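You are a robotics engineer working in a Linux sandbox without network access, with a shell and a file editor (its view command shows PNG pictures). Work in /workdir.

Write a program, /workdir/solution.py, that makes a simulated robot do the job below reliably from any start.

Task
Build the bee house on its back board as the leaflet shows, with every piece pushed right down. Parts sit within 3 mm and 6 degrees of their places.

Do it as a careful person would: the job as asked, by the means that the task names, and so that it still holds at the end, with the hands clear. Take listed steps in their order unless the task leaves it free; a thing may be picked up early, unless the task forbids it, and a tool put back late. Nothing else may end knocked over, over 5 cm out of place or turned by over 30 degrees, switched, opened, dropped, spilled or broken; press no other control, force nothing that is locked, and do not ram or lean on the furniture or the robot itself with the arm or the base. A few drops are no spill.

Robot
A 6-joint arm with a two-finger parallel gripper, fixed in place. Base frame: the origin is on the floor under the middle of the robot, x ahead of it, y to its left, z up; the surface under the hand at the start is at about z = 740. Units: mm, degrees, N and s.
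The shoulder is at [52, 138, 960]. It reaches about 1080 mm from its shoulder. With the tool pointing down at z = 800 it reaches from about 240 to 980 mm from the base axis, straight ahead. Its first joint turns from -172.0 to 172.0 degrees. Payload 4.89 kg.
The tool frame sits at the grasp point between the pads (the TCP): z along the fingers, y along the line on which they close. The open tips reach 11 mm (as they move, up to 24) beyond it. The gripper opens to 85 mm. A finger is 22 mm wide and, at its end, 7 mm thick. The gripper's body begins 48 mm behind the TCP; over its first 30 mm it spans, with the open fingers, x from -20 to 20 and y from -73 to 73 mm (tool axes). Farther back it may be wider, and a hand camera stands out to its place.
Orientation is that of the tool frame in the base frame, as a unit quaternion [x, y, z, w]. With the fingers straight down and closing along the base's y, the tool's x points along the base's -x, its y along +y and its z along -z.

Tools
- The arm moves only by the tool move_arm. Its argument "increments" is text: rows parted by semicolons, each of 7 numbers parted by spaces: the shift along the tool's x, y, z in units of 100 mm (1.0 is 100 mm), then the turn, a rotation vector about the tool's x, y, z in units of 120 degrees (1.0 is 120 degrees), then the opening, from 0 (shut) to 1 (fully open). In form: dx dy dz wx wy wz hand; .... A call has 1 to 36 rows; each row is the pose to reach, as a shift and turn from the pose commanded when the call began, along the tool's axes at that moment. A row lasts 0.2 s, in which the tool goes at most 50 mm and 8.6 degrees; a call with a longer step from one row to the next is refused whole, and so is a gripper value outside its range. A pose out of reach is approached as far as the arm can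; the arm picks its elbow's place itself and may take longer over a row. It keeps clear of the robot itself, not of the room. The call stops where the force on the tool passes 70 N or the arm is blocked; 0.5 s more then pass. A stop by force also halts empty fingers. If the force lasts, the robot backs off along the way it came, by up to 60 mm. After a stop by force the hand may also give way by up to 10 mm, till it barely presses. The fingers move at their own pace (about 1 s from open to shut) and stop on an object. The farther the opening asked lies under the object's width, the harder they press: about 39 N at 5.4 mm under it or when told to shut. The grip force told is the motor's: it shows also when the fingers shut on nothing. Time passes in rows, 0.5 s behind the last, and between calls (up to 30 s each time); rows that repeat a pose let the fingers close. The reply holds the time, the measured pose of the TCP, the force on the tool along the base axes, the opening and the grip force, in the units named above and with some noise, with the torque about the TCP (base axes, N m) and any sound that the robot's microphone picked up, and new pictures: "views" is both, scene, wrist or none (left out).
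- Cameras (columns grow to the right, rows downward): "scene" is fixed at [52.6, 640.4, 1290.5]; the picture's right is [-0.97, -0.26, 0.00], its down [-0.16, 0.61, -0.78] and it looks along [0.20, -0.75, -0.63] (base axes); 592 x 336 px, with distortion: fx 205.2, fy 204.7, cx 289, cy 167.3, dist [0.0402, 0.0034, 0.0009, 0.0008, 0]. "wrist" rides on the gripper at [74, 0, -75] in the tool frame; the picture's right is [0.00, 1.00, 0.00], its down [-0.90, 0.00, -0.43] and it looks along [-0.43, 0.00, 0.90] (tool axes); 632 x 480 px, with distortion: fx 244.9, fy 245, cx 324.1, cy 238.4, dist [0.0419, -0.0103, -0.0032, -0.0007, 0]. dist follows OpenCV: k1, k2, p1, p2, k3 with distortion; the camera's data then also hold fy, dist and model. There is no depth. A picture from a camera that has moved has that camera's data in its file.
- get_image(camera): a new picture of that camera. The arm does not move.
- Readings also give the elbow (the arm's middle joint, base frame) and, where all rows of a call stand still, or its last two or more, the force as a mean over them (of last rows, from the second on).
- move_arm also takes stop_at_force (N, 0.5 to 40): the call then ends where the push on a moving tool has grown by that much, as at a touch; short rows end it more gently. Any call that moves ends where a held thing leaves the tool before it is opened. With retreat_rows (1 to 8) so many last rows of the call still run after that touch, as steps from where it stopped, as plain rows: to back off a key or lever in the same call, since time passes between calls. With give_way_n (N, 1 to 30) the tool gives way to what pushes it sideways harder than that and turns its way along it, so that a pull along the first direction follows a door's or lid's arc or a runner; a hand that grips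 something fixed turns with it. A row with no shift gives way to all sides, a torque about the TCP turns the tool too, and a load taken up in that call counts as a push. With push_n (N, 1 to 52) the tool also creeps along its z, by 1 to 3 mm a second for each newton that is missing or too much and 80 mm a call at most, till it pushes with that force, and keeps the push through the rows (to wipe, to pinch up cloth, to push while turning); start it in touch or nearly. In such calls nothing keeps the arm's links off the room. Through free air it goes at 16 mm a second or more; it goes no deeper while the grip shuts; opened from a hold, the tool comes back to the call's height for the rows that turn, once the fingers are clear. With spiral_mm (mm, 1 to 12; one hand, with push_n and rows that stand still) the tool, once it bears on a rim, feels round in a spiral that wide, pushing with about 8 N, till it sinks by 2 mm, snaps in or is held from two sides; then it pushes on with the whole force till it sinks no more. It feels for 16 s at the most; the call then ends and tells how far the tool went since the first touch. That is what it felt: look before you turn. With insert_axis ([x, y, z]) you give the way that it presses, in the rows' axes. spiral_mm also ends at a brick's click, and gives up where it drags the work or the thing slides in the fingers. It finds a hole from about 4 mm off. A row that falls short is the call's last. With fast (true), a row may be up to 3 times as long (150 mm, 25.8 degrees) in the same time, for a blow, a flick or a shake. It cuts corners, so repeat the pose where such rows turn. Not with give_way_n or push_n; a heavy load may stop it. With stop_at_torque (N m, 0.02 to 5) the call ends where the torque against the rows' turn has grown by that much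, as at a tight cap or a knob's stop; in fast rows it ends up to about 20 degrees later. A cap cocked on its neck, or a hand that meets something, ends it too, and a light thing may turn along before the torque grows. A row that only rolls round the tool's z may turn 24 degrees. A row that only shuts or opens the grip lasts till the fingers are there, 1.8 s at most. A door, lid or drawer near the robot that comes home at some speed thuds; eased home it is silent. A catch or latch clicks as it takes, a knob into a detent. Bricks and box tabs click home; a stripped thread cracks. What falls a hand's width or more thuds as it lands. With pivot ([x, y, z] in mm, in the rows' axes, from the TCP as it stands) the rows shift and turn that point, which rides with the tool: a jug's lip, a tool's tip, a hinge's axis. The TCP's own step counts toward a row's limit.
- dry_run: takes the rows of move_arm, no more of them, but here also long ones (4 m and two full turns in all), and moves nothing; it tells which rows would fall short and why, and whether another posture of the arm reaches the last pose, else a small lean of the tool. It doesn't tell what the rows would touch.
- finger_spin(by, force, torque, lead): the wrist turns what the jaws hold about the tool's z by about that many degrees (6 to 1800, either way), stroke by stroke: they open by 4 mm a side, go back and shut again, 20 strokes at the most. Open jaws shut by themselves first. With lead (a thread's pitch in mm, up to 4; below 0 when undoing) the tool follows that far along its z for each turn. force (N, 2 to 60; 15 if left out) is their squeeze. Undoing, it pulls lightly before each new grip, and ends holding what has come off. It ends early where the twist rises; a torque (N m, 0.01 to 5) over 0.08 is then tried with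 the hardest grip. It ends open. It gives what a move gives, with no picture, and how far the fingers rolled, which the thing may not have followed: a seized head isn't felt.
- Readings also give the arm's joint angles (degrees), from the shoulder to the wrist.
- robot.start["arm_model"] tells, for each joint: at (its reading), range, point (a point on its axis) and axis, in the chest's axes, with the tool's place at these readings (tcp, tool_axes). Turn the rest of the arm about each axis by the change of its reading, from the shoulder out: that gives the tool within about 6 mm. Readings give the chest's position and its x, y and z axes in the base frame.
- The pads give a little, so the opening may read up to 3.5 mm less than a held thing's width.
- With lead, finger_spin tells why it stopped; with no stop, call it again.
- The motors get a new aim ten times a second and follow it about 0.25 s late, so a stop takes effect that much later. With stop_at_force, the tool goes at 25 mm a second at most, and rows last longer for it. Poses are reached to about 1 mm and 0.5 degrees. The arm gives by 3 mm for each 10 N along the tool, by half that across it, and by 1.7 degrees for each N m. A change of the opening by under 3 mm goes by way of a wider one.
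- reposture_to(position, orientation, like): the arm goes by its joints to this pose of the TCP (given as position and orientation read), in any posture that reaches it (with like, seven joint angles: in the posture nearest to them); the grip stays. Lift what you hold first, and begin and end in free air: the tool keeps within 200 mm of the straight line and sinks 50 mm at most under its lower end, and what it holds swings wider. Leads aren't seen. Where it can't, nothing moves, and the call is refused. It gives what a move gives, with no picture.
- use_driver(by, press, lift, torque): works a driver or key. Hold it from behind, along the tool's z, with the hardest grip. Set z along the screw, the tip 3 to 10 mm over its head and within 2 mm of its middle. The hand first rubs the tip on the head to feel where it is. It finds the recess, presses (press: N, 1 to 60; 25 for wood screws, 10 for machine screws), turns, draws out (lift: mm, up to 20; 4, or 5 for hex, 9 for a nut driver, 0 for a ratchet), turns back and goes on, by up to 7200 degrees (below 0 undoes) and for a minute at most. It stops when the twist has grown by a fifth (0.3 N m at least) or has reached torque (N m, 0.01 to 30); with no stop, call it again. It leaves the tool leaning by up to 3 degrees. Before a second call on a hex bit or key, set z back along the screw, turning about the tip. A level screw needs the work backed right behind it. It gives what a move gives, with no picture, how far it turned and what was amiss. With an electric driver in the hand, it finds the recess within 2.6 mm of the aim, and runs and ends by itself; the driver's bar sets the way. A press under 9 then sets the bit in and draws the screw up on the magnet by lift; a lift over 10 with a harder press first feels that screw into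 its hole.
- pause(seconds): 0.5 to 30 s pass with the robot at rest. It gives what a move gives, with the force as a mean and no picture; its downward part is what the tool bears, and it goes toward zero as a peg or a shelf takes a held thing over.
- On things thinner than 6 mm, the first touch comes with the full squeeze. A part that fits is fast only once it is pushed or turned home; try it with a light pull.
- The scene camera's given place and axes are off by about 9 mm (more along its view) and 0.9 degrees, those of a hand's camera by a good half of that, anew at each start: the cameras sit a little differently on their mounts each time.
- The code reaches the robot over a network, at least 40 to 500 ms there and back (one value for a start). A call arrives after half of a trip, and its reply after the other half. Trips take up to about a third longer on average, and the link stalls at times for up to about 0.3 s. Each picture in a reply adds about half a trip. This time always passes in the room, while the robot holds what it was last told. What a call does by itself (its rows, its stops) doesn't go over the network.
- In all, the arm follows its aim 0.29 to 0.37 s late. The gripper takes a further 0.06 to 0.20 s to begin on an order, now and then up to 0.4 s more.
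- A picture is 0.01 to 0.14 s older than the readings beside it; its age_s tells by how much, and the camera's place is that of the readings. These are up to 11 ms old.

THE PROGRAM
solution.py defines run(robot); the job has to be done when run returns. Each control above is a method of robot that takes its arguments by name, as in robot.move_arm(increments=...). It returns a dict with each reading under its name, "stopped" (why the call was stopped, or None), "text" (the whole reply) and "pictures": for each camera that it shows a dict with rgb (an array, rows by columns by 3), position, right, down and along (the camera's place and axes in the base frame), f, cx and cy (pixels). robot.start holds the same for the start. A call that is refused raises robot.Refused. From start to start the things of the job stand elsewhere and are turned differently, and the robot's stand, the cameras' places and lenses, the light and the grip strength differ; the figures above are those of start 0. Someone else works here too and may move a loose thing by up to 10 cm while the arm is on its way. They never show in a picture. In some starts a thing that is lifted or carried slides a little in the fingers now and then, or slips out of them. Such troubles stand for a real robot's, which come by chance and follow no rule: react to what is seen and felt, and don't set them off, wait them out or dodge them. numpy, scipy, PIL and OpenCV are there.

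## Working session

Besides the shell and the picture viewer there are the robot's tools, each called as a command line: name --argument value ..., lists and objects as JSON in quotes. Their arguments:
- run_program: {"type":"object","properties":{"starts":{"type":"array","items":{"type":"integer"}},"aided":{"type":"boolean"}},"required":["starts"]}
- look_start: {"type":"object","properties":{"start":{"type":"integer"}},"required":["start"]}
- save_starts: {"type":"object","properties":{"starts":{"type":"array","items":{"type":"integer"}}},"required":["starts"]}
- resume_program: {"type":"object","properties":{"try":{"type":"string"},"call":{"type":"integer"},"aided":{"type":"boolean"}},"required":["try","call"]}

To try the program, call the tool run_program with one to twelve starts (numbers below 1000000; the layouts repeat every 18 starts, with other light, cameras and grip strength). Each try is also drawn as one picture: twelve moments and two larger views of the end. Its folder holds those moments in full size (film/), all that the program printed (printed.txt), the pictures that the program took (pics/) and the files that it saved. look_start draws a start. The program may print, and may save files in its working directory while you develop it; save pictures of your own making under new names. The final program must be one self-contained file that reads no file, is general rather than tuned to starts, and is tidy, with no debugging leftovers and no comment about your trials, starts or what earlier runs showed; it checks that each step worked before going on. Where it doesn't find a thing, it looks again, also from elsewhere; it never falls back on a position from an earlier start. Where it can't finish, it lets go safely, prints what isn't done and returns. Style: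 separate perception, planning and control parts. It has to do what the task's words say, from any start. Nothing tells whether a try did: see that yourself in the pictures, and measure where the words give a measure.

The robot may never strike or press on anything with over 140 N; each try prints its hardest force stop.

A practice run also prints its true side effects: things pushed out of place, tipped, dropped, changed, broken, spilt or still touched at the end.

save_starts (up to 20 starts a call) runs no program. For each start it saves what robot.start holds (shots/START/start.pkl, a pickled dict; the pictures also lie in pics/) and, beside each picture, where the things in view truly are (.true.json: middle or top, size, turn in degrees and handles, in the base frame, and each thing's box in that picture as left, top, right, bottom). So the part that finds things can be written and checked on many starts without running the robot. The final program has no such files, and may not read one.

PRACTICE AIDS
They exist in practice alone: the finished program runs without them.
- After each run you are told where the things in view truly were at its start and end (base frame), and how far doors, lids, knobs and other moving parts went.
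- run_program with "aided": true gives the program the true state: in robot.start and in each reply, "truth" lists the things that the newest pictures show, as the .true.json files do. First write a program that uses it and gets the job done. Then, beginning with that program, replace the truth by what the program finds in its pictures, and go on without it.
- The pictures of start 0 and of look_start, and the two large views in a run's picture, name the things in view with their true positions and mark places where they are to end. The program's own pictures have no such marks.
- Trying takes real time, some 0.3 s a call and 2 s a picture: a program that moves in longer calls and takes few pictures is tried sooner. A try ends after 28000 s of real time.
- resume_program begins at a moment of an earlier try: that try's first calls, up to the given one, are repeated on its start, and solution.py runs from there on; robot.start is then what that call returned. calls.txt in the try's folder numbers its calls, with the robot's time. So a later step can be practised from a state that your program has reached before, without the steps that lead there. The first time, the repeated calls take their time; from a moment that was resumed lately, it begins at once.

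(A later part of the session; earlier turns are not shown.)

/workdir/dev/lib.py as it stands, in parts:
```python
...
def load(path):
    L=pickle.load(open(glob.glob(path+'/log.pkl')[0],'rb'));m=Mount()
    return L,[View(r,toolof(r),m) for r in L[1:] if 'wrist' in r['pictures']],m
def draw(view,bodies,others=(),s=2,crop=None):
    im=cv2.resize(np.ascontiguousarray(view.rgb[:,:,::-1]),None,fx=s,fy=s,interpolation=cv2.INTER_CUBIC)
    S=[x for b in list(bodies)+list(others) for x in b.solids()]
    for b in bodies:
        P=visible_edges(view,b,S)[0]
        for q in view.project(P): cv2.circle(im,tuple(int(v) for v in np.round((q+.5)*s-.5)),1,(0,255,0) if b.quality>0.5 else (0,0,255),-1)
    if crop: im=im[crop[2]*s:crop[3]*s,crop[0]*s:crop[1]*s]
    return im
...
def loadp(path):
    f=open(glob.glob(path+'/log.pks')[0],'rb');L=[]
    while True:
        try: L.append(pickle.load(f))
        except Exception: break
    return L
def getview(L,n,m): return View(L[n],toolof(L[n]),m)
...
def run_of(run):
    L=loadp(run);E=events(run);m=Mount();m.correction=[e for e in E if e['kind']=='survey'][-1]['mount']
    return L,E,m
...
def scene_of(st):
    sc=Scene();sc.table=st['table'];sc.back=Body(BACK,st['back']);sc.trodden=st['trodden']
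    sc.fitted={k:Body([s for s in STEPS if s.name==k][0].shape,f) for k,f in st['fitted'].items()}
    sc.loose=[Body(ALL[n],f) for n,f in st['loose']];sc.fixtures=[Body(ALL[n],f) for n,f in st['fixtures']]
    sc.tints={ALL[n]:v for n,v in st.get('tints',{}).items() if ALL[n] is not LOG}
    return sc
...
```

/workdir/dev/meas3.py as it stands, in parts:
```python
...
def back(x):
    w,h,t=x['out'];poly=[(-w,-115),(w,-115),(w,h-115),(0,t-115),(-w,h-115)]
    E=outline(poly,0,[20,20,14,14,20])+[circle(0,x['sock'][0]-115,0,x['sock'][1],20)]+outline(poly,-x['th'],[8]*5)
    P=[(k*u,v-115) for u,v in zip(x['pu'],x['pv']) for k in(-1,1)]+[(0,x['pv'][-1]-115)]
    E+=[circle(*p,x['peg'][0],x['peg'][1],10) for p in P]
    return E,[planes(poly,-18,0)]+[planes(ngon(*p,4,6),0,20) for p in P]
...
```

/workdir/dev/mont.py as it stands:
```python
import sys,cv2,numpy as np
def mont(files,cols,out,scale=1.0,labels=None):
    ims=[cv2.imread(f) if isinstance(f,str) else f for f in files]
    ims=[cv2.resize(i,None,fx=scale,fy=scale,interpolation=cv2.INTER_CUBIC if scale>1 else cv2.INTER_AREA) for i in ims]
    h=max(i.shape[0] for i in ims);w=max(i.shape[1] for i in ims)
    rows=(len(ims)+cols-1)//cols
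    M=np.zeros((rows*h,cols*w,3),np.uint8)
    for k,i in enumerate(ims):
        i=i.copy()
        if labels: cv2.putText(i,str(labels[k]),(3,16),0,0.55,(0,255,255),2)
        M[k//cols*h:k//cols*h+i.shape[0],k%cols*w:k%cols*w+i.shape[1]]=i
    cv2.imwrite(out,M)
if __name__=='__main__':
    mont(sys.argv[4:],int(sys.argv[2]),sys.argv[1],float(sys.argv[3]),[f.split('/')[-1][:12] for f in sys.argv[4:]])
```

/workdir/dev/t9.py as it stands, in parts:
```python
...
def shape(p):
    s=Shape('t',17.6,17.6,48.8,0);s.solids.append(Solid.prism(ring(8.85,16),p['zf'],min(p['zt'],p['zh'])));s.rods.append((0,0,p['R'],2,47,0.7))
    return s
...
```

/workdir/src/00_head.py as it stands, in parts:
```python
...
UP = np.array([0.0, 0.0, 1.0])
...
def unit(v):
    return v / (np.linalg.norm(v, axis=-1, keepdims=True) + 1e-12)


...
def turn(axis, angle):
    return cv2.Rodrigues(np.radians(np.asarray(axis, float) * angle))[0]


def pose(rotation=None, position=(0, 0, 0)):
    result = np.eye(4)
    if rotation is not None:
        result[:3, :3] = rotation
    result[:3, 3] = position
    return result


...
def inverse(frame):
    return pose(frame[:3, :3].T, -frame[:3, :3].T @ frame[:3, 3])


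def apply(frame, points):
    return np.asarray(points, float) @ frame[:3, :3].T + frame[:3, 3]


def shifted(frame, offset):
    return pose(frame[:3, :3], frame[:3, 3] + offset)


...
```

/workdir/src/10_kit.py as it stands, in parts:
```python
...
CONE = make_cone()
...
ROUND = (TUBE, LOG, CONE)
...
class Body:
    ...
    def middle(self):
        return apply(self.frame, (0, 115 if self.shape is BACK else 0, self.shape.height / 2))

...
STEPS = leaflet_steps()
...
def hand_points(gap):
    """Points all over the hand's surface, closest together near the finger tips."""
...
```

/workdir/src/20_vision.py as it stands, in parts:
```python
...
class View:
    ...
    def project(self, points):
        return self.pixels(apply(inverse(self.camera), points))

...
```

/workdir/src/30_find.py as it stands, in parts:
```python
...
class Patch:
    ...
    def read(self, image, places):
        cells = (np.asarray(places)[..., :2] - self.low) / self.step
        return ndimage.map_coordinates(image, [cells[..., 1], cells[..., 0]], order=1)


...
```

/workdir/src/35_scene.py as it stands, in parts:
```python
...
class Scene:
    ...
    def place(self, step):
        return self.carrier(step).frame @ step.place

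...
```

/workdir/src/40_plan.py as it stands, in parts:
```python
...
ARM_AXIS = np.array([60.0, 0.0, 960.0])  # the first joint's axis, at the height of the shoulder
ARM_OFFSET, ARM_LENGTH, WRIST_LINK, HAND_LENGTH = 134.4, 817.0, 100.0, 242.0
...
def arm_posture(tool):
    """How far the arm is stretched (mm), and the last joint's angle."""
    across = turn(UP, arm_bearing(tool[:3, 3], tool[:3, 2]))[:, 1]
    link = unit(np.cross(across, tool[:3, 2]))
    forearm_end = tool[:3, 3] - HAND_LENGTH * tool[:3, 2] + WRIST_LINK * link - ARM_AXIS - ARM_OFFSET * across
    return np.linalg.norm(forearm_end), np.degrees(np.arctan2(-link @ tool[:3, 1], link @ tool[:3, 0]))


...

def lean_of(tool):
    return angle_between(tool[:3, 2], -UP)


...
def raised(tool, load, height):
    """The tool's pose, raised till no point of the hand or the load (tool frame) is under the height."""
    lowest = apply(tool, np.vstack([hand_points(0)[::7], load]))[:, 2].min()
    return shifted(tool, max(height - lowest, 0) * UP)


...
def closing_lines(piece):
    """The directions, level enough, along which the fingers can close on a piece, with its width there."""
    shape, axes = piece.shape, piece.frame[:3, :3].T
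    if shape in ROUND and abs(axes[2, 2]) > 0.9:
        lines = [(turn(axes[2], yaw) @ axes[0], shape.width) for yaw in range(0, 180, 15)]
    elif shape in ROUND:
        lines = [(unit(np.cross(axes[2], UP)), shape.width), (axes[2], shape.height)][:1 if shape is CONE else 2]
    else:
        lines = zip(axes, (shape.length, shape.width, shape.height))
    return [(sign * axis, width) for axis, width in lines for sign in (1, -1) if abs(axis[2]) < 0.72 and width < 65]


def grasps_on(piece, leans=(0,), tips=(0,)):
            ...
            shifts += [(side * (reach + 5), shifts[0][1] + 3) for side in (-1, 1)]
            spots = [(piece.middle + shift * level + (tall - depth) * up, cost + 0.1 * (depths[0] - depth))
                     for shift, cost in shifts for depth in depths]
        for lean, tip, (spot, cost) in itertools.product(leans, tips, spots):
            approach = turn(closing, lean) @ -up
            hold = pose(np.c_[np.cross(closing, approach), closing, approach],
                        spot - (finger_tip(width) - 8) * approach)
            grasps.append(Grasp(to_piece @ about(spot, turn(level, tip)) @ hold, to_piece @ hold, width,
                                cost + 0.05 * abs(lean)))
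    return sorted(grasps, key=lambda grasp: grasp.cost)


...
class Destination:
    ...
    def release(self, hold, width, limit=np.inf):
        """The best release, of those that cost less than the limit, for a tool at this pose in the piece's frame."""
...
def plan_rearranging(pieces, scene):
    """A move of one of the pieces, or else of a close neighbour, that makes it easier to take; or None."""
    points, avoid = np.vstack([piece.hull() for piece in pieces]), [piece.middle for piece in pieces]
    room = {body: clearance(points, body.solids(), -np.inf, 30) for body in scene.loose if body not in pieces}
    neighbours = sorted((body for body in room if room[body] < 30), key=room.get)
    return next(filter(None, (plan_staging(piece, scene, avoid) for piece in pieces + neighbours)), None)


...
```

```bash
cd /workdir; cat dev/lib.py | head -80; cat > dev/t40.py <<'E'
exec(open('dev/lib.py').read())
np.set_printoptions(precision=1,suppress=True,linewidth=200)
import glob
for run in ('014_start72','014_start77'):
    L=loadp(f'runs/{run}/log.pks') if 0 else None
    import pickle
    f=open(f'runs/{run}/log.pks','rb'); st=pickle.load(f)
    if run.endswith('72'): print(st['arm_model'])
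    while True:
        try: d=pickle.load(f)
        except EOFError: break
        if 'out of reach' in d['text']:
            tool=pose(Rotation.from_quat(d['orientation']).as_matrix(), d['position'])
            print(d['n'], d['position'], tool[:3,2]*100, [l for l in d['text'].split('\n') if 'joint angles' in l], np.array(arm_posture(tool)))
E
python3 dev/t40.py
```

```text
import glob,pickle,sys,time
sys.path.insert(0,'/workdir/dev')
for _f in sorted(glob.glob('/workdir/src/*.py')): exec(compile(open(_f).read(),_f,'exec'))
from mont import mont
def note(*a): print('   #',*a)
np.set_printoptions(precision=2,suppress=True,linewidth=200)
def toolof(r): return pose(Rotation.from_quat(r['orientation']).as_matrix(),r['position'])
def load(path):
    L=pickle.load(open(glob.glob(path+'/log.pkl')[0],'rb'));m=Mount()
    return L,[View(r,toolof(r),m) for r in L[1:] if 'wrist' in r['pictures']],m
def draw(view,bodies,others=(),s=2,crop=None):
    im=cv2.resize(np.ascontiguousarray(view.rgb[:,:,::-1]),None,fx=s,fy=s,interpolation=cv2.INTER_CUBIC)
    S=[x for b in list(bodies)+list(others) for x in b.solids()]
    for b in bodies:
        P=visible_edges(view,b,S)[0]
        for q in view.project(P): cv2.circle(im,tuple(int(v) for v in np.round((q+.5)*s-.5)),1,(0,255,0) if b.quality>0.5 else (0,0,255),-1)
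    if crop: im=im[crop[2]*s:crop[3]*s,crop[0]*s:crop[1]*s]
    return im
SH={'bee house back board':BACK,**{s.name:s for s in PIECES}}
def truth_bodies(T):
    out=[]
    for t in T:
        if t['name'] not in SH: continue
        s=SH[t['name']];f=flat_pose(*t['centre'][:2],t['foot_top_z'][0],t['yaw'])
        if s is BACK: f=f@flat_pose(0,-115,0)
        out.append(Body(s,f))
    return out
def loadp(path):
    f=open(glob.glob(path+'/log.pks')[0],'rb');L=[]
    while True:
        try: L.append(pickle.load(f))
        except Exception: break
    return L
def getview(L,n,m): return View(L[n],toolof(L[n]),m)
def pics(L): return [i for i,r in enumerate(L) if i and 'wrist' in r.get('pictures',{})]
def calib(L,n=20,ns=14):
    m=Mount();V=[getview(L,i,m) for i in pics(L)[:n]]
    calibrate_on_fingers(V[:ns])
    B=[b for b in truth_bodies(L[0]['truth'])]
    fit(V,B,reaches=(6,4,3,2,2),calibrate=True)
    return m,V,B
def crop(L,n,box=(200,130,450,400),s=2.4):
    im=np.ascontiguousarray(np.asarray(L[n]['pictures']['wrist']['rgb'])[box[1]:box[3],box[0]:box[2],2::-1])
    im=cv2.resize(im,None,fx=s,fy=s,interpolation=cv2.INTER_CUBIC);cv2.putText(im,str(n),(5,22),0,0.8,(0,255,255),2);return im
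def tr(L,n,name):
    return [(t['centre'],t['tilt'],t['yaw']) for t in L[n].get('truth',[]) if name in t['name']]
import os
def mount_of(run):
    L=loadp(run);m=Mount();f=glob.glob(run)[0]+'/mount.pkl'
    if os.path.exists(f): m.correction,table,back=pickle.load(open(f,'rb'))
    else:
        V=[getview(L,i,m) for i in pics(L)[:20]];calibrate_on_fingers(V[:14]);sc=Scene()
        sc.back=[b for b in truth_bodies(L[0]['truth']) if b.shape is BACK][0];sc.calibrate(V)
        table,back=sc.table,sc.back.frame;pickle.dump((m.correction,table,back),open(f,'wb'))
    return L,m,table,back
def events(run): return pickle.load(open(glob.glob(run)[0]+'/events.pkl','rb'))
def run_of(run):
    L=loadp(run);E=events(run);m=Mount();m.correction=[e for e in E if e['kind']=='survey'][-1]['mount']
    return L,E,m
ALL={s.name:s for s in list(PIECES)+[BACK,RACK,LEAFLET]}
def scene_of(st):
    sc=Scene();sc.table=st['table'];sc.back=Body(BACK,st['back']);sc.trodden=st['trodden']
    sc.fitted={k:Body([s for s in STEPS if s.name==k][0].shape,f) for k,f in st['fitted'].items()}
    sc.loose=[Body(ALL[n],f) for n,f in st['loose']];sc.fixtures=[Body(ALL[n],f) for n,f in st['fixtures']]
    sc.tints={ALL[n]:v for n,v in st.get('tints',{}).items() if ALL[n] is not LOG}
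    return sc
def held_truth(L,n,name):
    T=toolof(L[n]);c=[t for t in L[n].get('truth',[]) if t['name']==name]
    if not c: return None
    t=min(c,key=lambda t:np.linalg.norm(np.array(t['centre'])-T[:3,3]))
    return apply(inverse(T),t['centre']),t['tilt']
def dark(k,pre='dark'):
    c=pickle.load(open(f'/workdir/dev/{pre}_{k}.pkl','rb'));m=Mount();m.correction=c['corr']
    return scene_of(c['scene']),[View(r,toolof(r),m) for r in c['replies']],c.get('place'),c.get('held')
def ortho(V,patch,z):
    im=patch.blend(V,z,lambda c:np.moveaxis(c,2,0));return np.ascontiguousarray(np.clip(np.moveaxis(im,0,2),0,255).astype(np.uint8)[:,:,::-1])
{'at': [33.94, -5.16, 0.0, 104.55, 99.39, 90.0, 33.94], 'range': [[-170.0, 170.0], [-95.0, 112.0], [0.0, 0.0], [2.0, 164.0], [-66.0, 273.0], [-170.0, 170.0], [-175.0, 175.0]], 'point': [[60.0, 0.0, 0.0], [-17.0, 114.5, 0.0], [-17.0, 114.5, 0.0], [24.4, -15.5, 423.3], [345.2, 200.4, 359.3], [274.3, 305.8, 359.3], [357.3, 361.6, 259.3]], 'axis': [[0.0, 0.0, 1.0], [-0.5583, 0.8296, 0.0], [0.0, 0.0, 0.0], [-0.5583, 0.8296, 0.0], [0.5583, -0.8296, 0.0], [-0.8296, -0.5583, 0.0], [0.0, 0.0, -1.0]], 'slides': [False, False, False, False, False, False, False], 'tcp': [357.3, 361.6, 117.3], 'tool_axes': [[-1.0, 0.0, 0.0], [0.0, 1.0, 0.0], [0.0, 0.0, -1.0]]}
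348 [794.2, 194.8, 894.5] [-46.7 -32.5 -82.2] ['joint angles: [9.2, 74.9, 0.0, 3.9, 46.9, 104.1, -17.5]'] [816.7 -17.6]
355 [811.7, 197.4, 901.2] [-41.3 -27.7 -86.8] ['joint angles: [8.6, 75.1, 0.0, 1.9, 49.7, 102.2, -15.2]'] [816.9 -15.2]
362 [803.3, 189.3, 898.2] [-44.3 -30.1 -84.4] ['joint angles: [8.5, 74.3, 0.0, 4.3, 48.8, 103.4, -17.0]'] [816. -17.]
369 [807.6, 192.0, 899.2] [-42.7 -29.1 -85.6] ['joint angles: [8.5, 73.7, 0.0, 5.2, 50.4, 103.1, -15.7]'] [815.7 -15.7]
376 [818.6, 193.8, 902.4] [-38.8 -28.4 -87.7] ['joint angles: [8.5, 74.3, 0.0, 3.5, 51.8, 103.0, -15.4]'] [816.4 -15.4]
383 [800.4, 193.0, 896.5] [-45.3 -30.7 -83.7] ['joint angles: [8.8, 75.4, 0.0, 2.3, 47.3, 103.5, -16.9]'] [817.1 -16.9]
390 [814.2, 185.9, 901.6] [-41.5 -27.7 -86.7] ['joint angles: [7.9, 75.0, 0.0, 2.2, 49.7, 102.6, -15.6]'] [816.5 -15.7]
397 [831.2, 190.6, 908.8] [-35.5 -24.5 -90.2] ['joint angles: [7.6, 74.5, 0.0, 1.7, 53.2, 101.3, -12.9]'] [817.  -12.9]
404 [812.1, 181.3, 899.9] [-42.5 -29.2 -85.7] ['joint angles: [7.8, 74.7, 0.0, 3.2, 49.6, 103.5, -16.7]'] [816.4 -16.6]
411 [811.5, 187.7, 900.4] [-42.  -28.2 -86.2] ['joint angles: [8.0, 73.6, 0.0, 5.3, 51.0, 102.7, -15.9]'] [816.  -15.9]
149 [711.0, 311.6, 881.8] [-58.7 -31.4 -74.6] ['joint angles: [17.3, 74.2, 0.0, 8.1, 41.0, 97.1, -3.7]'] [814.9  -3.7]
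156 [669.2, 338.5, 871.3] [-66.6 -35.2 -65.7] ['joint angles: [20.0, 77.1, 0.0, 5.5, 33.9, 95.9, -4.0]'] [816.  -4.]
163 [667.3, 339.3, 871.3] [-67.4 -35.4 -64.8] ['joint angles: [20.1, 78.7, 0.0, 2.4, 31.8, 95.8, -3.8]'] [817.1  -3.7]
170 [715.4, 322.0, 884.3] [-56.6 -30.  -76.8] ['joint angles: [17.8, 75.8, 0.0, 4.1, 40.5, 96.5, -2.3]'] [816.2  -2.4]
177 [670.4, 337.4, 871.6] [-66.7 -35.3 -65.6] ['joint angles: [19.9, 78.4, 0.0, 2.8, 32.5, 96.0, -3.7]'] [816.7  -3.8]
184 [730.9, 329.8, 892.1] [-51.2 -27.  -81.5] ['joint angles: [17.7, 76.2, 0.0, 1.2, 42.5, 95.8, 0.1]'] [817.1   0.1]
191 [667.3, 338.3, 869.2] [-67.3 -35.5 -64.9] ['joint angles: [20.1, 77.8, 0.0, 4.6, 33.0, 95.9, -4.4]'] [816.2  -4.4]
198 [721.9, 324.3, 888.8] [-54.2 -28.5 -79. ] ['joint angles: [17.7, 74.5, 0.0, 5.7, 42.8, 96.2, -1.2]'] [815.8  -1.2]
205 [672.5, 338.1, 872.4] [-66.  -34.9 -66.5] ['joint angles: [19.9, 77.7, 0.0, 3.8, 33.5, 95.9, -3.9]'] [816.6  -4. ]
212 [719.4, 321.1, 886.9] [-55.1 -29.4 -78.1] ['joint angles: [17.6, 74.3, 0.0, 6.6, 42.6, 96.6, -1.5]'] [815.3  -1.5]
219 [668.8, 338.3, 869.8] [-67.4 -35.2 -64.9] ['joint angles: [20.0, 78.8, 0.0, 2.3, 31.9, 95.8, -4.1]'] [817.4  -4.1]
```

```bash
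cd /workdir; cat runs/014_start75/printed.txt; ls runs/014_start75 runs/014_start75/film; grep -n "INJECTED\|SETBACK\|searched" runs/014_start75/trace.txt | cut -c1-200 | head -50
```

```text
left log: the drilled log slipped out
pine cone: the pine cone slipped out
Not done: pine cone, shelf, floor, left side, right side, ridge post, left roof, right roof.
calls 324
runs/014_start75:
calls.txt
events.pkl
film
film.png
log.pks
pics
printed.txt
solution.py
trace.txt

runs/014_start75/film:
00_0s.png
01_23s.png
02_60s.png
03_138s.png
04_207s.png
05_272s.png
06_382s.png
07_485s.png
08_708s.png
09_878s.png
10_1189s.png
11_1330s.png
179:   # INJECTED DROP at row 13
183:   # SETBACK the drilled log slipped out [547.36 300.34 868.14]
190:   # searched [547.36 300.34 868.14] missing {} new [('drilled log', array([442.02, 279.62, 761.54]), 90, (0.83))] house [599.93 288.81 749.14]
246:   # INJECTED DROP at row 24
250:   # SETBACK the pine cone slipped out [608.58 245.65 868.64]
257:   # searched [608.58 245.65 868.64] missing {} new [('pine cone', array([658.5 , 297.37, 773.81]), 50, (0.72))] house [600.48 288.92 749.14]
265:   # searched [658.5  297.37 773.81] missing {} new [] house [600.45 288.93 749.14]
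274:   # searched [658.04 297.04 773.81] missing {'pine cone': 1} new [] house [600.48 288.92 749.14]
308:   # searched None missing {'pine cone': 1} new [] house [600.68 288.88 749.14]
316:   # searched [600.68 288.88 749.14] missing {} new [('pine cone', array([657.33, 296.43, 775.98]), 45, (0.73))] house [600.46 288.79 749.14]
324:   # searched [657.33 296.43 775.98] missing {} new [] house [600.47 288.91 749.14]
332:   # searched [657.29 296.68 775.98] missing {} new [] house [600.59 288.96 749.14]
340:   # searched [657.46 296.61 775.98] missing {} new [] house [600.46 288.84 749.14]
348:   # searched [657.41 296.42 775.98] missing {} new [] house [600.43 288.96 749.14]
356:   # searched [657.34 296.53 775.98] missing {} new [] house [600.51 288.92 749.14]
364:   # searched [657.21 296.84 775.98] missing {} new [] house [600.52 288.98 749.14]
372:   # searched [657.19 296.22 775.98] missing {} new [] house [600.56 288.84 749.14]
380:   # searched [657.59 296.4  775.98] missing {} new [] house [600.62 288.93 749.14]
388:   # searched [657.66 296.58 775.98] missing {} new [] house [600.54 288.85 749.14]
396:   # searched [657.32 296.63 775.98] missing {} new [] house [600.53 288.88 749.14]
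405:   # searched [657.5  296.52 775.98] missing {'pine cone': 1} new [] house [600.54 288.95 749.14]
413:   # searched [608.58 245.65 868.64] missing {'pine cone': 1} new [] house [600.47 288.8  749.14]
421:   # searched [652.92 434.82 767.64] missing {'pine cone': 1} new [] house [600.41 288.79 749.14]
430:   # searched [697.45 703.85 767.64] missing {'pine cone': 1} new [] house [600.58 288.84 749.14]
438:   # searched [478.96 430.39 767.64] missing {} new [('pine cone', array([656.85, 297.49, 776.41]), 45, (0.84))] house [600.67 288.76 749.14]
446:   # searched [656.85 297.49 776.41] missing {} new [] house [600.51 288.92 749.14]
454:   # searched [657.11 296.79 776.41] missing {} new [] house [600.52 288.88 749.14]
462:   # searched [657.19 296.77 776.41] missing {} new [] house [600.58 288.86 749.14]
```

```bash
cd /workdir; cat dev/show.py; sed -n 250,275p runs/014_start75/trace.txt | cut -c1-160; python3 dev/show.py 014_start75 140 141 142 143 144 145
```

```text
# show.py RUN out n1 n2 ... [box]: montage of wrist pictures
exec(open('/workdir/dev/lib.py').read())
L=loadp('runs/'+sys.argv[1]);ims=[]
for n in map(int,sys.argv[2:]):
    if 'wrist' in L[n].get('pictures',{}): ims.append(crop(L,n,(0,0,632,480),1.0))
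mont(ims,3,'dev/a.png')
   # SETBACK the pine cone slipped out [608.58 245.65 868.64]
160 t=595.9 n=4 {} p=[695.0, 304.1, 947.9] F=[0.3, -0.1, 0.0] gap=85.3 g=0.1  
161 t=598.3 n=6 {} p=[610.4, 334.5, 949.4] F=[-1.4, 0.2, 0.1] gap=85.3 g=0.0  
162 t=600.7 n=6 {} p=[541.0, 277.8, 949.6] F=[0.2, 0.4, -0.1] gap=85.3 g=0.1  
163 t=603.1 n=6 {} p=[555.6, 188.4, 948.3] F=[0.7, -0.1, 0.8] gap=85.3 g=0.1  
164 t=605.5 n=6 {} p=[641.7, 157.1, 949.1] F=[-0.3, 0.3, -0.1] gap=85.3 g=0.2  
165 t=607.9 n=6 {} p=[710.8, 213.5, 949.2] F=[-0.1, 0.0, 0.1] gap=85.3 g=0.1  
   # searched [608.58 245.65 868.64] missing {} new [('pine cone', array([658.5 , 297.37, 773.81]), 50, (0.72))] house [600.48 288.92 749.14]
   # ===== pine cone
166 t=640.2 n=6 {} p=[797.0, 297.9, 948.7] F=[-0.6, 0.2, 0.0] gap=85.3 g=0.0  
167 t=642.6 n=6 {} p=[737.7, 402.1, 947.4] F=[-0.3, -0.5, -0.3] gap=85.3 g=0.1  
168 t=645.0 n=6 {} p=[615.8, 402.6, 949.3] F=[-0.1, 0.6, -0.8] gap=85.3 g=0.0  
169 t=647.4 n=6 {} p=[556.8, 297.1, 948.6] F=[-0.2, 0.0, 0.0] gap=85.3 g=0.0  
170 t=649.8 n=6 {} p=[617.2, 193.4, 948.0] F=[-0.7, 0.7, 0.8] gap=85.3 g=0.1  
171 t=652.2 n=6 {} p=[737.4, 192.2, 948.7] F=[-0.6, -0.2, -0.2] gap=85.3 g=0.2  
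   # searched [658.5  297.37 773.81] missing {} new [] house [600.45 288.93 749.14]
   # ===== pine cone
172 t=660.2 n=7 {} p=[760.2, 328.1, 949.5] F=[0.7, -0.8, -0.3] gap=85.3 g=0.0  
173 t=662.6 n=6 {} p=[692.0, 384.4, 950.0] F=[-0.2, 0.5, 0.0] gap=85.3 g=0.0  
174 t=665.0 n=6 {} p=[606.9, 355.9, 950.2] F=[-0.8, 0.0, 0.1] gap=85.3 g=0.1  
175 t=667.4 n=6 {} p=[591.8, 267.0, 948.5] F=[-0.2, 0.2, 1.2] gap=85.3 g=0.1  
176 t=669.8 n=6 {} p=[659.0, 209.8, 948.3] F=[-0.1, 0.2, -0.8] gap=85.3 g=0.0  
177 t=672.1 n=6 {} p=[744.2, 239.3, 948.4] F=[0.3, 0.2, 0.5] gap=85.3 g=0.1  
   # not shown pine cone [658.04 297.04 773.81] 0.61 244.00
   # searched [658.04 297.04 773.81] missing {'pine cone': 1} new [] house [600.48 288.92 749.14]
   # ===== pine cone
```

View /workdir/runs/014_start75/film.png

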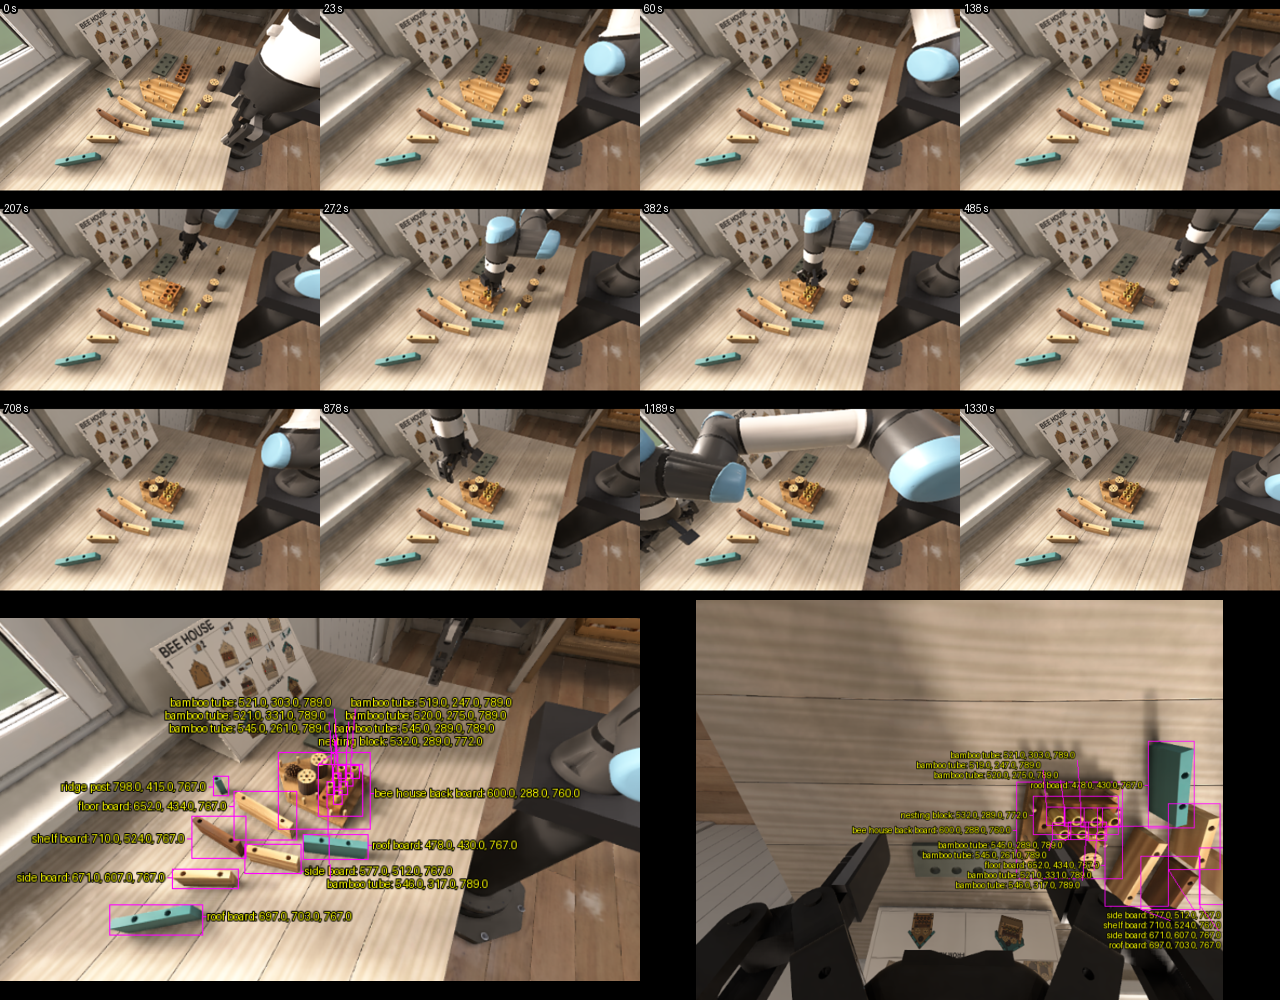

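```bash
cd /workdir; cat > dev/t41.py <<'E'
exec(open('dev/lib.py').read())
L,E,m=run_of('runs/014_start75')
ev=[e for e in E if e['kind']=='advance' and e['n']>=165]
sc=scene_of(ev[0]['scene'])
cone=[b for b in sc.loose if b.shape is CONE][0]
ims=[]
for n in range(166,172):
    v=getview(L,n,m);c=v.project(cone.middle[None])[0].astype(int)
    x0=np.clip(c[0]-55,0,632-110);y0=np.clip(c[1]-55,0,480-110)
    ims.append(draw(v,[cone] if n%2 else [],sc.house,4,(x0,x0+110,y0,y0+110)))
mont(ims,3,'dev/a.png')
print(cone.frame, sc.place([s for s in STEPS if s.shape is CONE][0]), inverse(sc.back.frame)@cone.frame)
E
python3 dev/t41.py; cat src/10_kit.py
```

```text
[[  0.32  -0.88   0.36 649.34]
 [  0.56   0.48   0.68 280.12]
 [ -0.77  -0.01   0.64 757.42]
 [  0.     0.     0.     1.  ]] [[ -0.01   1.     0.   653.47]
 [ -1.    -0.01   0.   288.19]
 [  0.     0.     1.   750.14]
 [  0.     0.     0.     1.  ]] [[ -0.56  -0.47  -0.68   8.13]
 [  0.31  -0.88   0.35 163.98]
 [ -0.77  -0.01   0.64  17.28]
 [  0.     0.     0.     1.  ]]

# ======================================================================================
# The kit
# ======================================================================================

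BACK_THICKNESS = 18.0
PEG_HEIGHT = 22.0
HOUSE_HEIGHT = 73.0
SOCKET = (0.0, 168.0)
HOLE_FLOOR = 6.0                    # the floor of the block's big holes, over its foot
SOCKET_FLOOR = 10.0
RACK_FLOOR = 4.0
PLAIN, HOLE, ROUGH = range(3)       # kinds of edges: any step, dark inside, dark and ragged inside
TUBE_HOLES = [(-28, 12.5), (0, 12.5), (28, 12.5), (-42, -12.5), (-14, -12.5), (14, -12.5), (42, -12.5)]


class Shape:
    """A kind of piece. Its origin is in the middle of its foot, and z is up when it stands."""

    def __init__(self, name, length, width, height, symmetry):
        self.name, self.length, self.width, self.height = name, length, width, height
        self.radius = np.linalg.norm((length, width, height)) / 2
        self.symmetry = symmetry        # the turn about z that leaves it the same; 0 for any
        self.solids, self.holes = [], []
        self.rods, self.ball = [], None     # round surfaces, whose outline depends on the view
        self.points, self.tangents = np.zeros((0, 3)), np.zeros((0, 3))
        self.kinds, self.weights = np.zeros(0, int), np.zeros(0)

    def add_edge(self, points, tangents, weight, kind=PLAIN):
        self.points = np.vstack([self.points, points])
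        self.tangents = np.vstack([self.tangents, np.broadcast_to(tangents, points.shape)])
        self.weights = np.r_[self.weights, np.full(len(points), weight)]
        self.kinds = np.r_[self.kinds, np.full(len(points), kind)]

    def add_line(self, start, end, weight, spacing=7.0):
        start, end = np.array(start, float), np.array(end, float)
        count = max(3, int(np.linalg.norm(end - start) / spacing))
        steps = np.arange(1, count + 1)[:, None] / (count + 1)
        self.add_edge(start + steps * (end - start), unit(end - start), weight)

    def add_circle(self, x, y, z, radius, weight, kind=PLAIN):
        spokes = ring(1.0, int(np.clip(2 * radius, 8, 24)))
        flat = np.zeros(len(spokes))
        self.add_edge(np.c_[(x, y) + radius * spokes, flat + z], np.c_[-spokes[:, 1], spokes[:, 0], flat],
                      weight, kind)

    def add_prism(self, outline, top):
        self.solids.append(Solid.prism(outline, 0, top))
        for a, b in zip(outline, np.roll(outline, -1, axis=0)):
            self.add_line((*a, top), (*b, top), 1.0)
            self.add_line((*a, 0), (*b, 0), 0.4, spacing=12)
            self.add_line((*a, 0), (*a, top), 0.6, spacing=12)
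        return self

    def add_cylinder(self, radius, bottom, top, x=0.0, y=0.0, weight=1.0, chamfer=0.0, undercut=0.0):
        self.solids.append(Solid.prism(ring(radius, 16, x, y), bottom, top))
        self.rods.append((x, y, radius, bottom, top, 0.7 * weight))
        self.add_circle(x, y, top, radius - chamfer, weight)
        self.add_circle(x, y, bottom + undercut, radius - 0.3 * (not undercut), 0.4 * weight)
        return self

    def add_holes(self, places, radius, through=True, top=None):
        for x, y in places:
            self.holes.append((x, y, radius))
            self.add_circle(x, y, top or self.height, radius, 1.5, kind=HOLE)
            if through:
                self.add_circle(x, y, 0, radius, 1.5, kind=HOLE)
        return self

    def edges(self, eye):
        """Points on the edges seen from eye (own frame), with tangents, weights and kinds."""
        points, tangents, weights = [self.points], [self.tangents], [self.weights]
        for x, y, radius, bottom, top, weight in self.rods:
            away = eye[:2] - (x, y)
            if np.linalg.norm(away) > 3 * radius:
                spread = np.arccos(radius / np.linalg.norm(away))
                count = max(2, int((top - bottom) / 8))
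                heights = np.linspace(bottom, top, count + 2)[1:-1]
                for angle in np.arctan2(away[1], away[0]) + np.array([-spread, spread]):
                    foot = (x + radius * np.cos(angle), y + radius * np.sin(angle))
                    points.append(np.c_[np.tile(foot, (count, 1)), heights])
                    tangents.append(np.tile(UP, (count, 1)))
                    weights.append(np.full(count, weight))
        kinds = np.r_[self.kinds, np.full(sum(map(len, points[1:])), PLAIN)]
        if self.ball:
            centre, radii = self.ball
            away = (eye - centre) / radii
            far = np.linalg.norm(away)
            first = unit(np.cross(away, (0.3, 0.9, 0.1)))
            axes = np.array([first, np.cross(away / far, first)])
            spokes = ring(1.0, 40)
            points.append(centre + radii * (away / far ** 2 + np.sqrt(max(1 - far ** -2, 0)) * spokes @ axes))
            tangents.append(unit(radii * (np.c_[-spokes[:, 1], spokes[:, 0]] @ axes)))
            weights.append(np.ones(len(spokes)))
            kinds = np.r_[kinds, np.full(len(spokes), ROUGH)]
        return np.vstack(points), np.vstack(tangents), np.concatenate(weights), kinds


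def make_board(name, length, hole_offset):
    board = Shape(name, length, 16, 55, 180).add_prism(rectangle(length - 0.2, 15.85), 54.9)
    return board.add_holes([(-hole_offset, 0), (hole_offset, 0)], 4.42, top=54.9)


def make_cone():
    cone = Shape("pine cone", 35, 35, 51, 0)
    cone.solids.append(Solid.prism(ring(10.5, 12), 0, 12))
    cone.rods.append((0, 0, 10.5, 0, 9, 1.0))
    cone.add_circle(0, 0, 0, 10.5, 1.0)
    cone.ball = (np.array([0, 0, 28.0]), np.array([17.5, 17.5, 23.0]))
    cone.solids += [Solid.prism(ring(radius, 12), 28 - half, 28 + half)
                    for radius, half in ((16.5, 6), (13.5, 14), (8, 20))]
    return cone


def make_back_board():
    """Its origin is under the middle of the house's lower edge, and y points at the ridge."""
    back = Shape("back board", 156, 230, BACK_THICKNESS, 360)
    back.add_prism(np.array([(-78, 0), (78, 0), (78, 152), (0, 230), (-78, 152)], float), BACK_THICKNESS)
    back.add_holes([SOCKET], 13.3, through=False)
    pairs = [(55, 8), (70, 36), (70, 106), (50, 63.5), (44, 87), (30, 121), (71.07, 147.6), (32.88, 185.8)]
    for x, y in [(side * x, y) for x, y in pairs for side in (-1, 1)] + [(0, 218.7)]:
        back.add_cylinder(3.7, BACK_THICKNESS, BACK_THICKNESS + PEG_HEIGHT - 0.6, x, y, weight=0.5)
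    return back


def make_leaflet():
    """Its origin is in the middle of its lower edge, and y points out of its back."""
    leaflet = Shape("leaflet", 420, 60, 297, 360)
    leaflet.solids.append(Solid.prism(rectangle(430, 60, 0, 30), 0, 300))
    leaflet.add_line((-210, 0, 0), (210, 0, 0), 1.0)
    for x in (-210, 210):
        leaflet.add_line((x, 0, 0), (x, 0, 200), 1.0, spacing=4)
    return leaflet


BACK = make_back_board()
BLOCK = (Shape("nesting block", 120, 58, 28, 360).add_prism(rectangle(120, 58), 28)
         .add_holes(TUBE_HOLES, 10.05, through=False).add_holes([(-50, 16), (50, 16)], 4.5))
TUBE = (Shape("bamboo tube", 17.6, 17.6, 48.8, 0).add_cylinder(8.9, 0, 48.8, chamfer=0.1, undercut=1.6)
        .add_holes([(0, 0)], 5.15))
LOG = (Shape("drilled log", 43, 43, 50, 60).add_cylinder(21.7, 0, 50, chamfer=0.65)
       .add_holes([(0, 0)], 4.2).add_holes(ring(12.8, 6), 2.5))
BARE_LOG = Shape("log without its holes", 43, 43, 50, 0).add_cylinder(21.7, 0, 50, chamfer=0.3)
CONE = make_cone()
FLOOR = make_board("floor board", 156, 55)
SHELF = make_board("shelf board", 122, 44)
SIDE = make_board("side board", 108, 35)
ROOF = make_board("roof board", 130, 27)
RIDGE = Shape("ridge post", 16, 16, 55, 90).add_prism(rectangle(16, 16), 55).add_holes([(0, 0)], 4.5)
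RACK = (Shape("tube rack", 180, 84, 12, 360).add_prism(rectangle(180, 84), 12)
        .add_holes([(23 * k, -23 if k % 2 else 23) for k in range(-3, 4)], 10.5, through=False))
LEAFLET, LEAFLET_LEAN = make_leaflet(), 26.0
REVERSIBLE = (FLOOR, SHELF, SIDE, ROOF, RIDGE, TUBE, LOG)   # the same upside down
ROUND = (TUBE, LOG, CONE)
BUILT_IN = (BLOCK, CONE, RIDGE)     # later pieces shade or hem them in
PIECES = {BLOCK: 1, TUBE: 7, LOG: 2, CONE: 1, FLOOR: 1, SHELF: 1, SIDE: 2, ROOF: 2, RIDGE: 1}


class Body:
    """A thing of some shape at some pose in the base frame."""

    def __init__(self, shape, frame):
        self.shape, self.frame = shape, frame
        self.evidence = 0.0     # how much of its edges the pictures of the last fit should show
        self.quality = 0.0      # the share of that which they did show

    @property
    def middle(self):
        return apply(self.frame, (0, 115 if self.shape is BACK else 0, self.shape.height / 2))

    def solids(self):
        return [solid.moved(self.frame) for solid in self.shape.solids]

    def hull(self):
        """Points that show how far it reaches."""
        points = self.shape.points
        if self.shape.ball:
            centre, radii = self.shape.ball
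            points = np.vstack([points, centre + radii * unit(np.mgrid[-2:3, -2:3, -2:3].reshape(3, -1).T)])
        return apply(self.frame, points)


def solids_of(bodies, but=None):
    return [solid for body in bodies if body is not but for solid in body.solids()]


def twins(shape):
    """The motions that leave a piece the same."""
    turns = [pose(turn(UP, yaw)) for yaw in range(0, 360, shape.symmetry or 15)]
    flip = about(shape.height / 2 * UP, turn((1, 0, 0), 180))
    return turns + [each @ flip for each in turns if shape in REVERSIBLE]


def grounded(shape, rotations):
    """Poses with these rotations that put a piece's middle over the origin and its lowest point on it."""
    bodies = [Body(shape, pose(rotation)) for rotation in rotations]
    return [shifted(body.frame, (*-body.middle[:2], -body.hull()[:, 2].min())) for body in bodies]


def resting_poses(shape):
    """The ways in which a piece can rest on a table, standing first."""
    tips = [((0, 1, 0), 0), ((0, 1, 0), 90)]
    if shape.length > shape.width:
        tips += [((1, 0, 0), 90)]
    if shape is BLOCK:
        tips += [((1, 0, 0), -90), ((0, 1, 0), -90), ((1, 0, 0), 180)]
    return grounded(shape, [turn(*tip) for tip in tips])


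def leaning_poses(shape):
    """A spread of the ways in which a piece can lean on other things."""
    reversible = shape in REVERSIBLE
    if shape.length > shape.width:
        pitches, axis = range(0 if reversible else -24, 37 if reversible else 25, 6), (1, 0, 0)
        rolls = range(0, 180 if reversible else 360, 15)
    else:
        pitches, axis = range(0, 91 if reversible else 181, 15), UP
        rolls = (0, 30, 60) if shape is RIDGE else (0,)
    return grounded(shape, [turn((0, 1, 0), pitch) @ turn(axis, roll) for pitch in pitches for roll in rolls])


def turns_needed(shape, frame):
    """How many quarter turns in the hand it takes to stand a piece up."""
    x, y, z = frame[2, :3]
    if z > 0.8 or (z < -0.8 and shape in REVERSIBLE):
        return 0
    return 1 if z > -0.8 and (abs(x) > abs(y) or shape.length == shape.width) else 2


# A step puts a piece at a place on its carrier. It meets its pegs or hole at the height entry over
# that place, and passes close neighbours on its way down by keeping aside (in the carrier's axes).
Step = collections.namedtuple("Step", "name shape carrier place entry aside")


def leaflet_steps():
    def on_pegs(name, shape, u, v, yaw=0.0, aside=(0, 0)):
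        return Step(name, shape, BACK, flat_pose(u, v, BACK_THICKNESS, yaw), PEG_HEIGHT, (*aside, 0))

    def in_hole(name, shape, carrier, u, v, floor):
        return Step(name, shape, carrier, flat_pose(u, v, floor), carrier.height - floor, (0, 0, 0))

    sides = (("left", -1), ("right", 1))
    return [on_pegs("nesting block", BLOCK, 0, 47.5),
            *(in_hole(f"bamboo tube {count}", TUBE, BLOCK, u, v, HOLE_FLOOR)
              for count, (u, v) in enumerate(sorted(TUBE_HOLES), 1)),
            *(on_pegs(f"{name} log", LOG, 30 * side, 121) for name, side in sides),
            in_hole("pine cone", CONE, BACK, *SOCKET, SOCKET_FLOOR),
            on_pegs("shelf", SHELF, 0, 87),
            on_pegs("floor", FLOOR, 0, 8),
            *(on_pegs(f"{name} side", SIDE, 70 * side, 71, 90, (2 * side, 1.5)) for name, side in sides),
            on_pegs("ridge post", RIDGE, 0, 218.7, 45),
            *(on_pegs(f"{name} roof", ROOF, 51.97 * side, 166.7, -45 * side, (2.5 * side, -1.5))
              for name, side in sides)]


STEPS = leaflet_steps()


# The hand, in the tool frame.

FULL_GAP = 85.0


def finger_tip(gap):
    """How far the finger tips reach beyond the tool's origin at this opening."""
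    return 24.3 - 13.3 * (gap / FULL_GAP) ** 2.4


def hand_boxes(gap):
    """Opposite corners of finger pads, finger backs, links, knuckles, palm, camera and wrist."""
    tip, half = finger_tip(gap), gap / 2
    finger = ((11, half, half + 7.5, tip - 38, tip), (8, half + 6, half + 11, tip - 8, tip - 3),
              (8, half + 6, half + 14, tip - 38, tip - 8),
              (14, half + 3, half + 22, tip - 52, tip - 32), (18, min(half + 2, 18), half + 31, -50, tip - 46),
              (18, 0, 62 + 0.26 * half, -85, -45))
    boxes = [((-x, side * inner, near), (x, side * outer, far))
             for side in (-1, 1) for x, inner, outer, near, far in finger]
    boxes += [((-38, -45, -170), (38, 45, -60)), ((40, -45, -120), (105, 45, -58)),
              ((-50, -50, -300), (50, 50, -170))]
    return np.sort(np.array(boxes, float), axis=1)


def hand_solids(gap):
    """The parts of the hand that the camera can see."""
    return [Solid.prism(rectangle(*(high - low)[:2], *(high + low)[:2] / 2), low[2], high[2])
            for low, high in hand_boxes(gap)[:-2]]


@functools.lru_cache(maxsize=None)
def hand_points(gap):
    """Points all over the hand's surface, closest together near the finger tips."""
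    points = []
    for low, high in hand_boxes(gap):
        counts = np.ceil((high - low) / (4.0 if high[2] > -5 else 12.0 if high[2] > -100 else 25.0)).astype(int) + 1
        grid = np.stack(np.meshgrid(*map(np.linspace, low, high, counts)), axis=-1).reshape(-1, 3)
        points.append(grid[(np.isclose(grid, low) | np.isclose(grid, high)).any(axis=1)])
    return np.vstack(points)
```

View /workdir/dev/a.png

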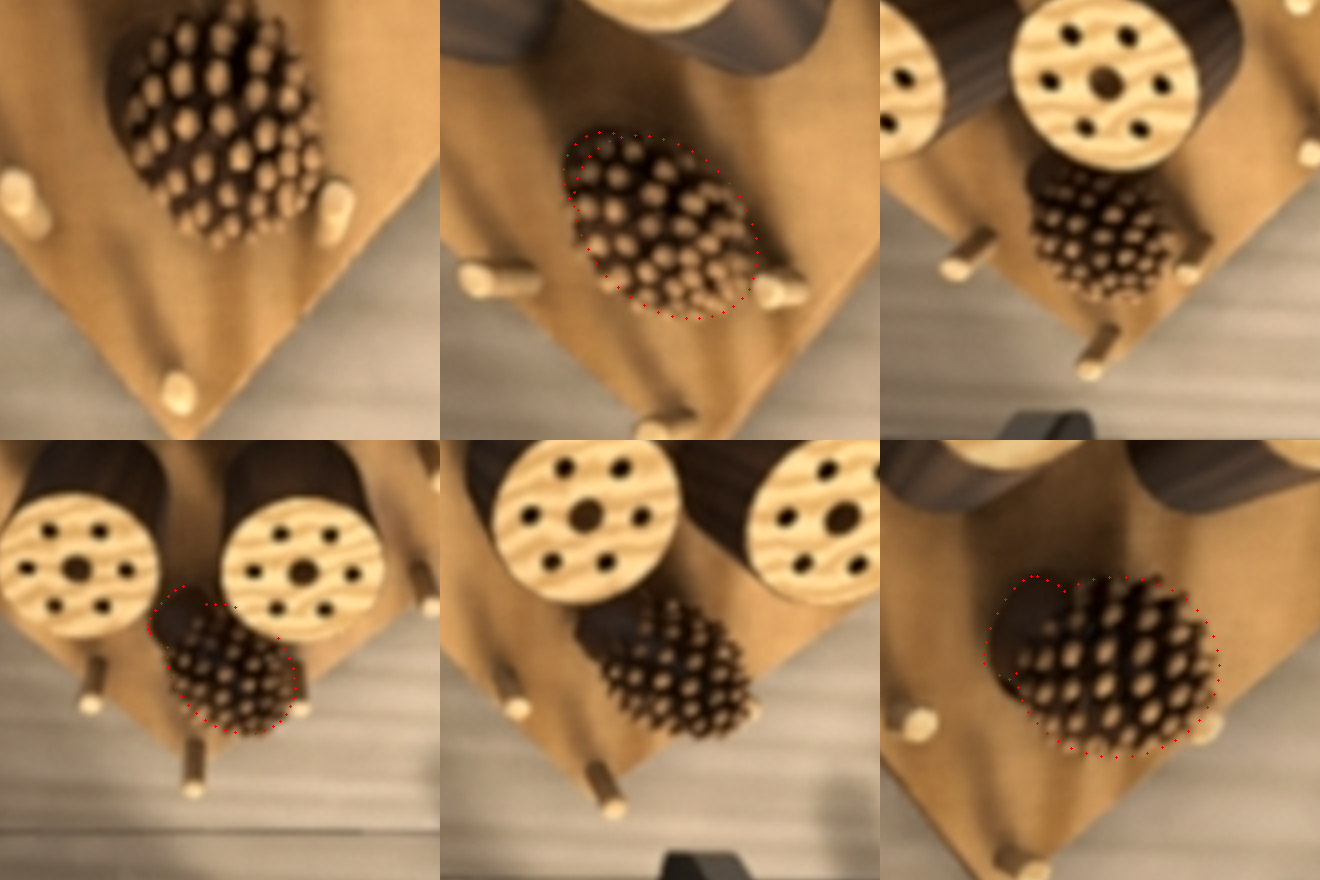

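```bash
cd /workdir; rm -rf dev/src_bak7; cp -r src dev/src_bak7; python3 - <<'E'
import re
def sub(f,a,b):
    s=open(f).read(); assert s.count(a)==1,(f,a,s.count(a)); open(f,'w').write(s.replace(a,b))
P='src/40_plan.py'
sub(P,'''    if shape in ROUND and abs(axes[2, 2]) > 0.9:
        lines = [(turn(axes[2], yaw) @ axes[0], shape.width) for yaw in range(0, 180, 15)]
    elif shape in ROUND:
        lines = [(unit(np.cross(axes[2], UP)), shape.width), (axes[2], shape.height)][:1 if shape is CONE else 2]
    else:
''','''    if shape in ROUND:
        level = axes[0] if abs(axes[2, 2]) > 0.9 else unit(np.cross(axes[2], UP))
        lines = [(turn(axes[2], roll) @ level, shape.width) for roll in range(0, 180, 15)]
        lines += [(axes[2], shape.height)] * (shape is not CONE)
    else:
''')
sub(P,'''                                cost + 0.05 * abs(lean)))''','''                                cost + 0.05 * abs(lean) + 12 * abs(closing[2]) * (shape in ROUND)))''')
sub(P,'''def lean_of(tool):''','''def in_reach(tool, margin=1.0):
    """The tool's pose, drawn as far towards the robot as the length of the arm demands."""
    inward = unit((ARM_AXIS - tool[:3, 3]) * (1, 1, 0))
    tools = (shifted(tool, way * inward) for way in range(0, 300, 5))
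    return next((each for each in tools if arm_posture(each)[0] < ARM_LENGTH - margin), tool)


def lean_of(tool):''')
sub(P,'''    """The tool's pose, raised till no point of the hand or the load (tool frame) is under the height."""
    lowest = apply(tool, np.vstack([hand_points(0)[::7], load]))[:, 2].min()
    return shifted(tool, max(height - lowest, 0) * UP)
''','''    """The tool's pose, raised till no point of the hand or the load (tool frame) is under the height."""
    lowest = apply(tool, np.vstack([hand_points(0)[::7], load]))[:, 2].min()
    return in_reach(shifted(tool, max(height - lowest, 0) * UP))
''')
E
cat > dev/t42.py <<'E'
exec(open('dev/lib.py').read())
L,E,m=run_of('runs/014_start75')
ev=[e for e in E if e['kind']=='advance' and e['n']>=165]
for e in ev[:1]+ev[4:5]+ev[-2:-1]:
    sc=scene_of(e['scene'])
    cone=[b for b in sc.loose if b.shape is CONE]
    if not cone: continue
    t=time.time();p=plan_rearranging(cone,sc)
    print(e['n'],time.time()-t, p and (p.piece.shape.name,p.grasp.hold,lean_of(p.piece.frame@p.grasp.take),p.gap,p.release.goal,p.cost))
E
python3 dev/t42.py
```

```text
165 3.2296993732452393 ('pine cone', array([[  0.62,   0.28,   0.74, -13.72],
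       [  0.18,  -0.96,   0.21,  -3.95],
       [  0.77,  -0.  ,  -0.64,  37.46],
       [  0.  ,   0.  ,   0.  ,   1.  ]]), np.float64(11.476529399406932), 42, array([[  0.02,  -1.  ,   0.  , 750.  ],
       [  1.  ,   0.02,   0.  , 350.  ],
       [  0.  ,   0.  ,   1.  , 740.14],
       [  0.  ,   0.  ,   0.  ,   1.  ]]), np.float64(13.064092280128492))
215 4.037987470626831 ('pine cone', array([[-0.83,  0.48,  0.3 , -4.42],
       [ 0.45,  0.88, -0.16,  2.41],
       [-0.34,  0.  , -0.94, 44.83],
       [ 0.  ,  0.  ,  0.  ,  1.  ]]), np.float64(28.94708093335613), 51, array([[  1.  ,   0.03,   0.  , 750.  ],
       [ -0.03,   1.  ,   0.  , 350.  ],
       [  0.  ,   0.  ,   1.  , 740.14],
       [  0.  ,   0.  ,   0.  ,   1.  ]]), np.float64(9.110997027186567))
311 3.7685892581939697 ('pine cone', array([[-0.86,  0.4 ,  0.31, -4.62],
       [ 0.37,  0.92, -0.14,  2.  ],
       [-0.34, -0.  , -0.94, 44.83],
       [ 0.  ,  0.  ,  0.  ,  1.  ]]), np.float64(28.93688079630264), 46, array([[  0.99,   0.11,   0.  , 750.  ],
       [ -0.11,   0.99,   0.  , 350.  ],
       [  0.  ,   0.  ,   1.  , 740.14],
       [  0.  ,   0.  ,   0.  ,   1.  ]]), np.float64(8.722164239587729))
```

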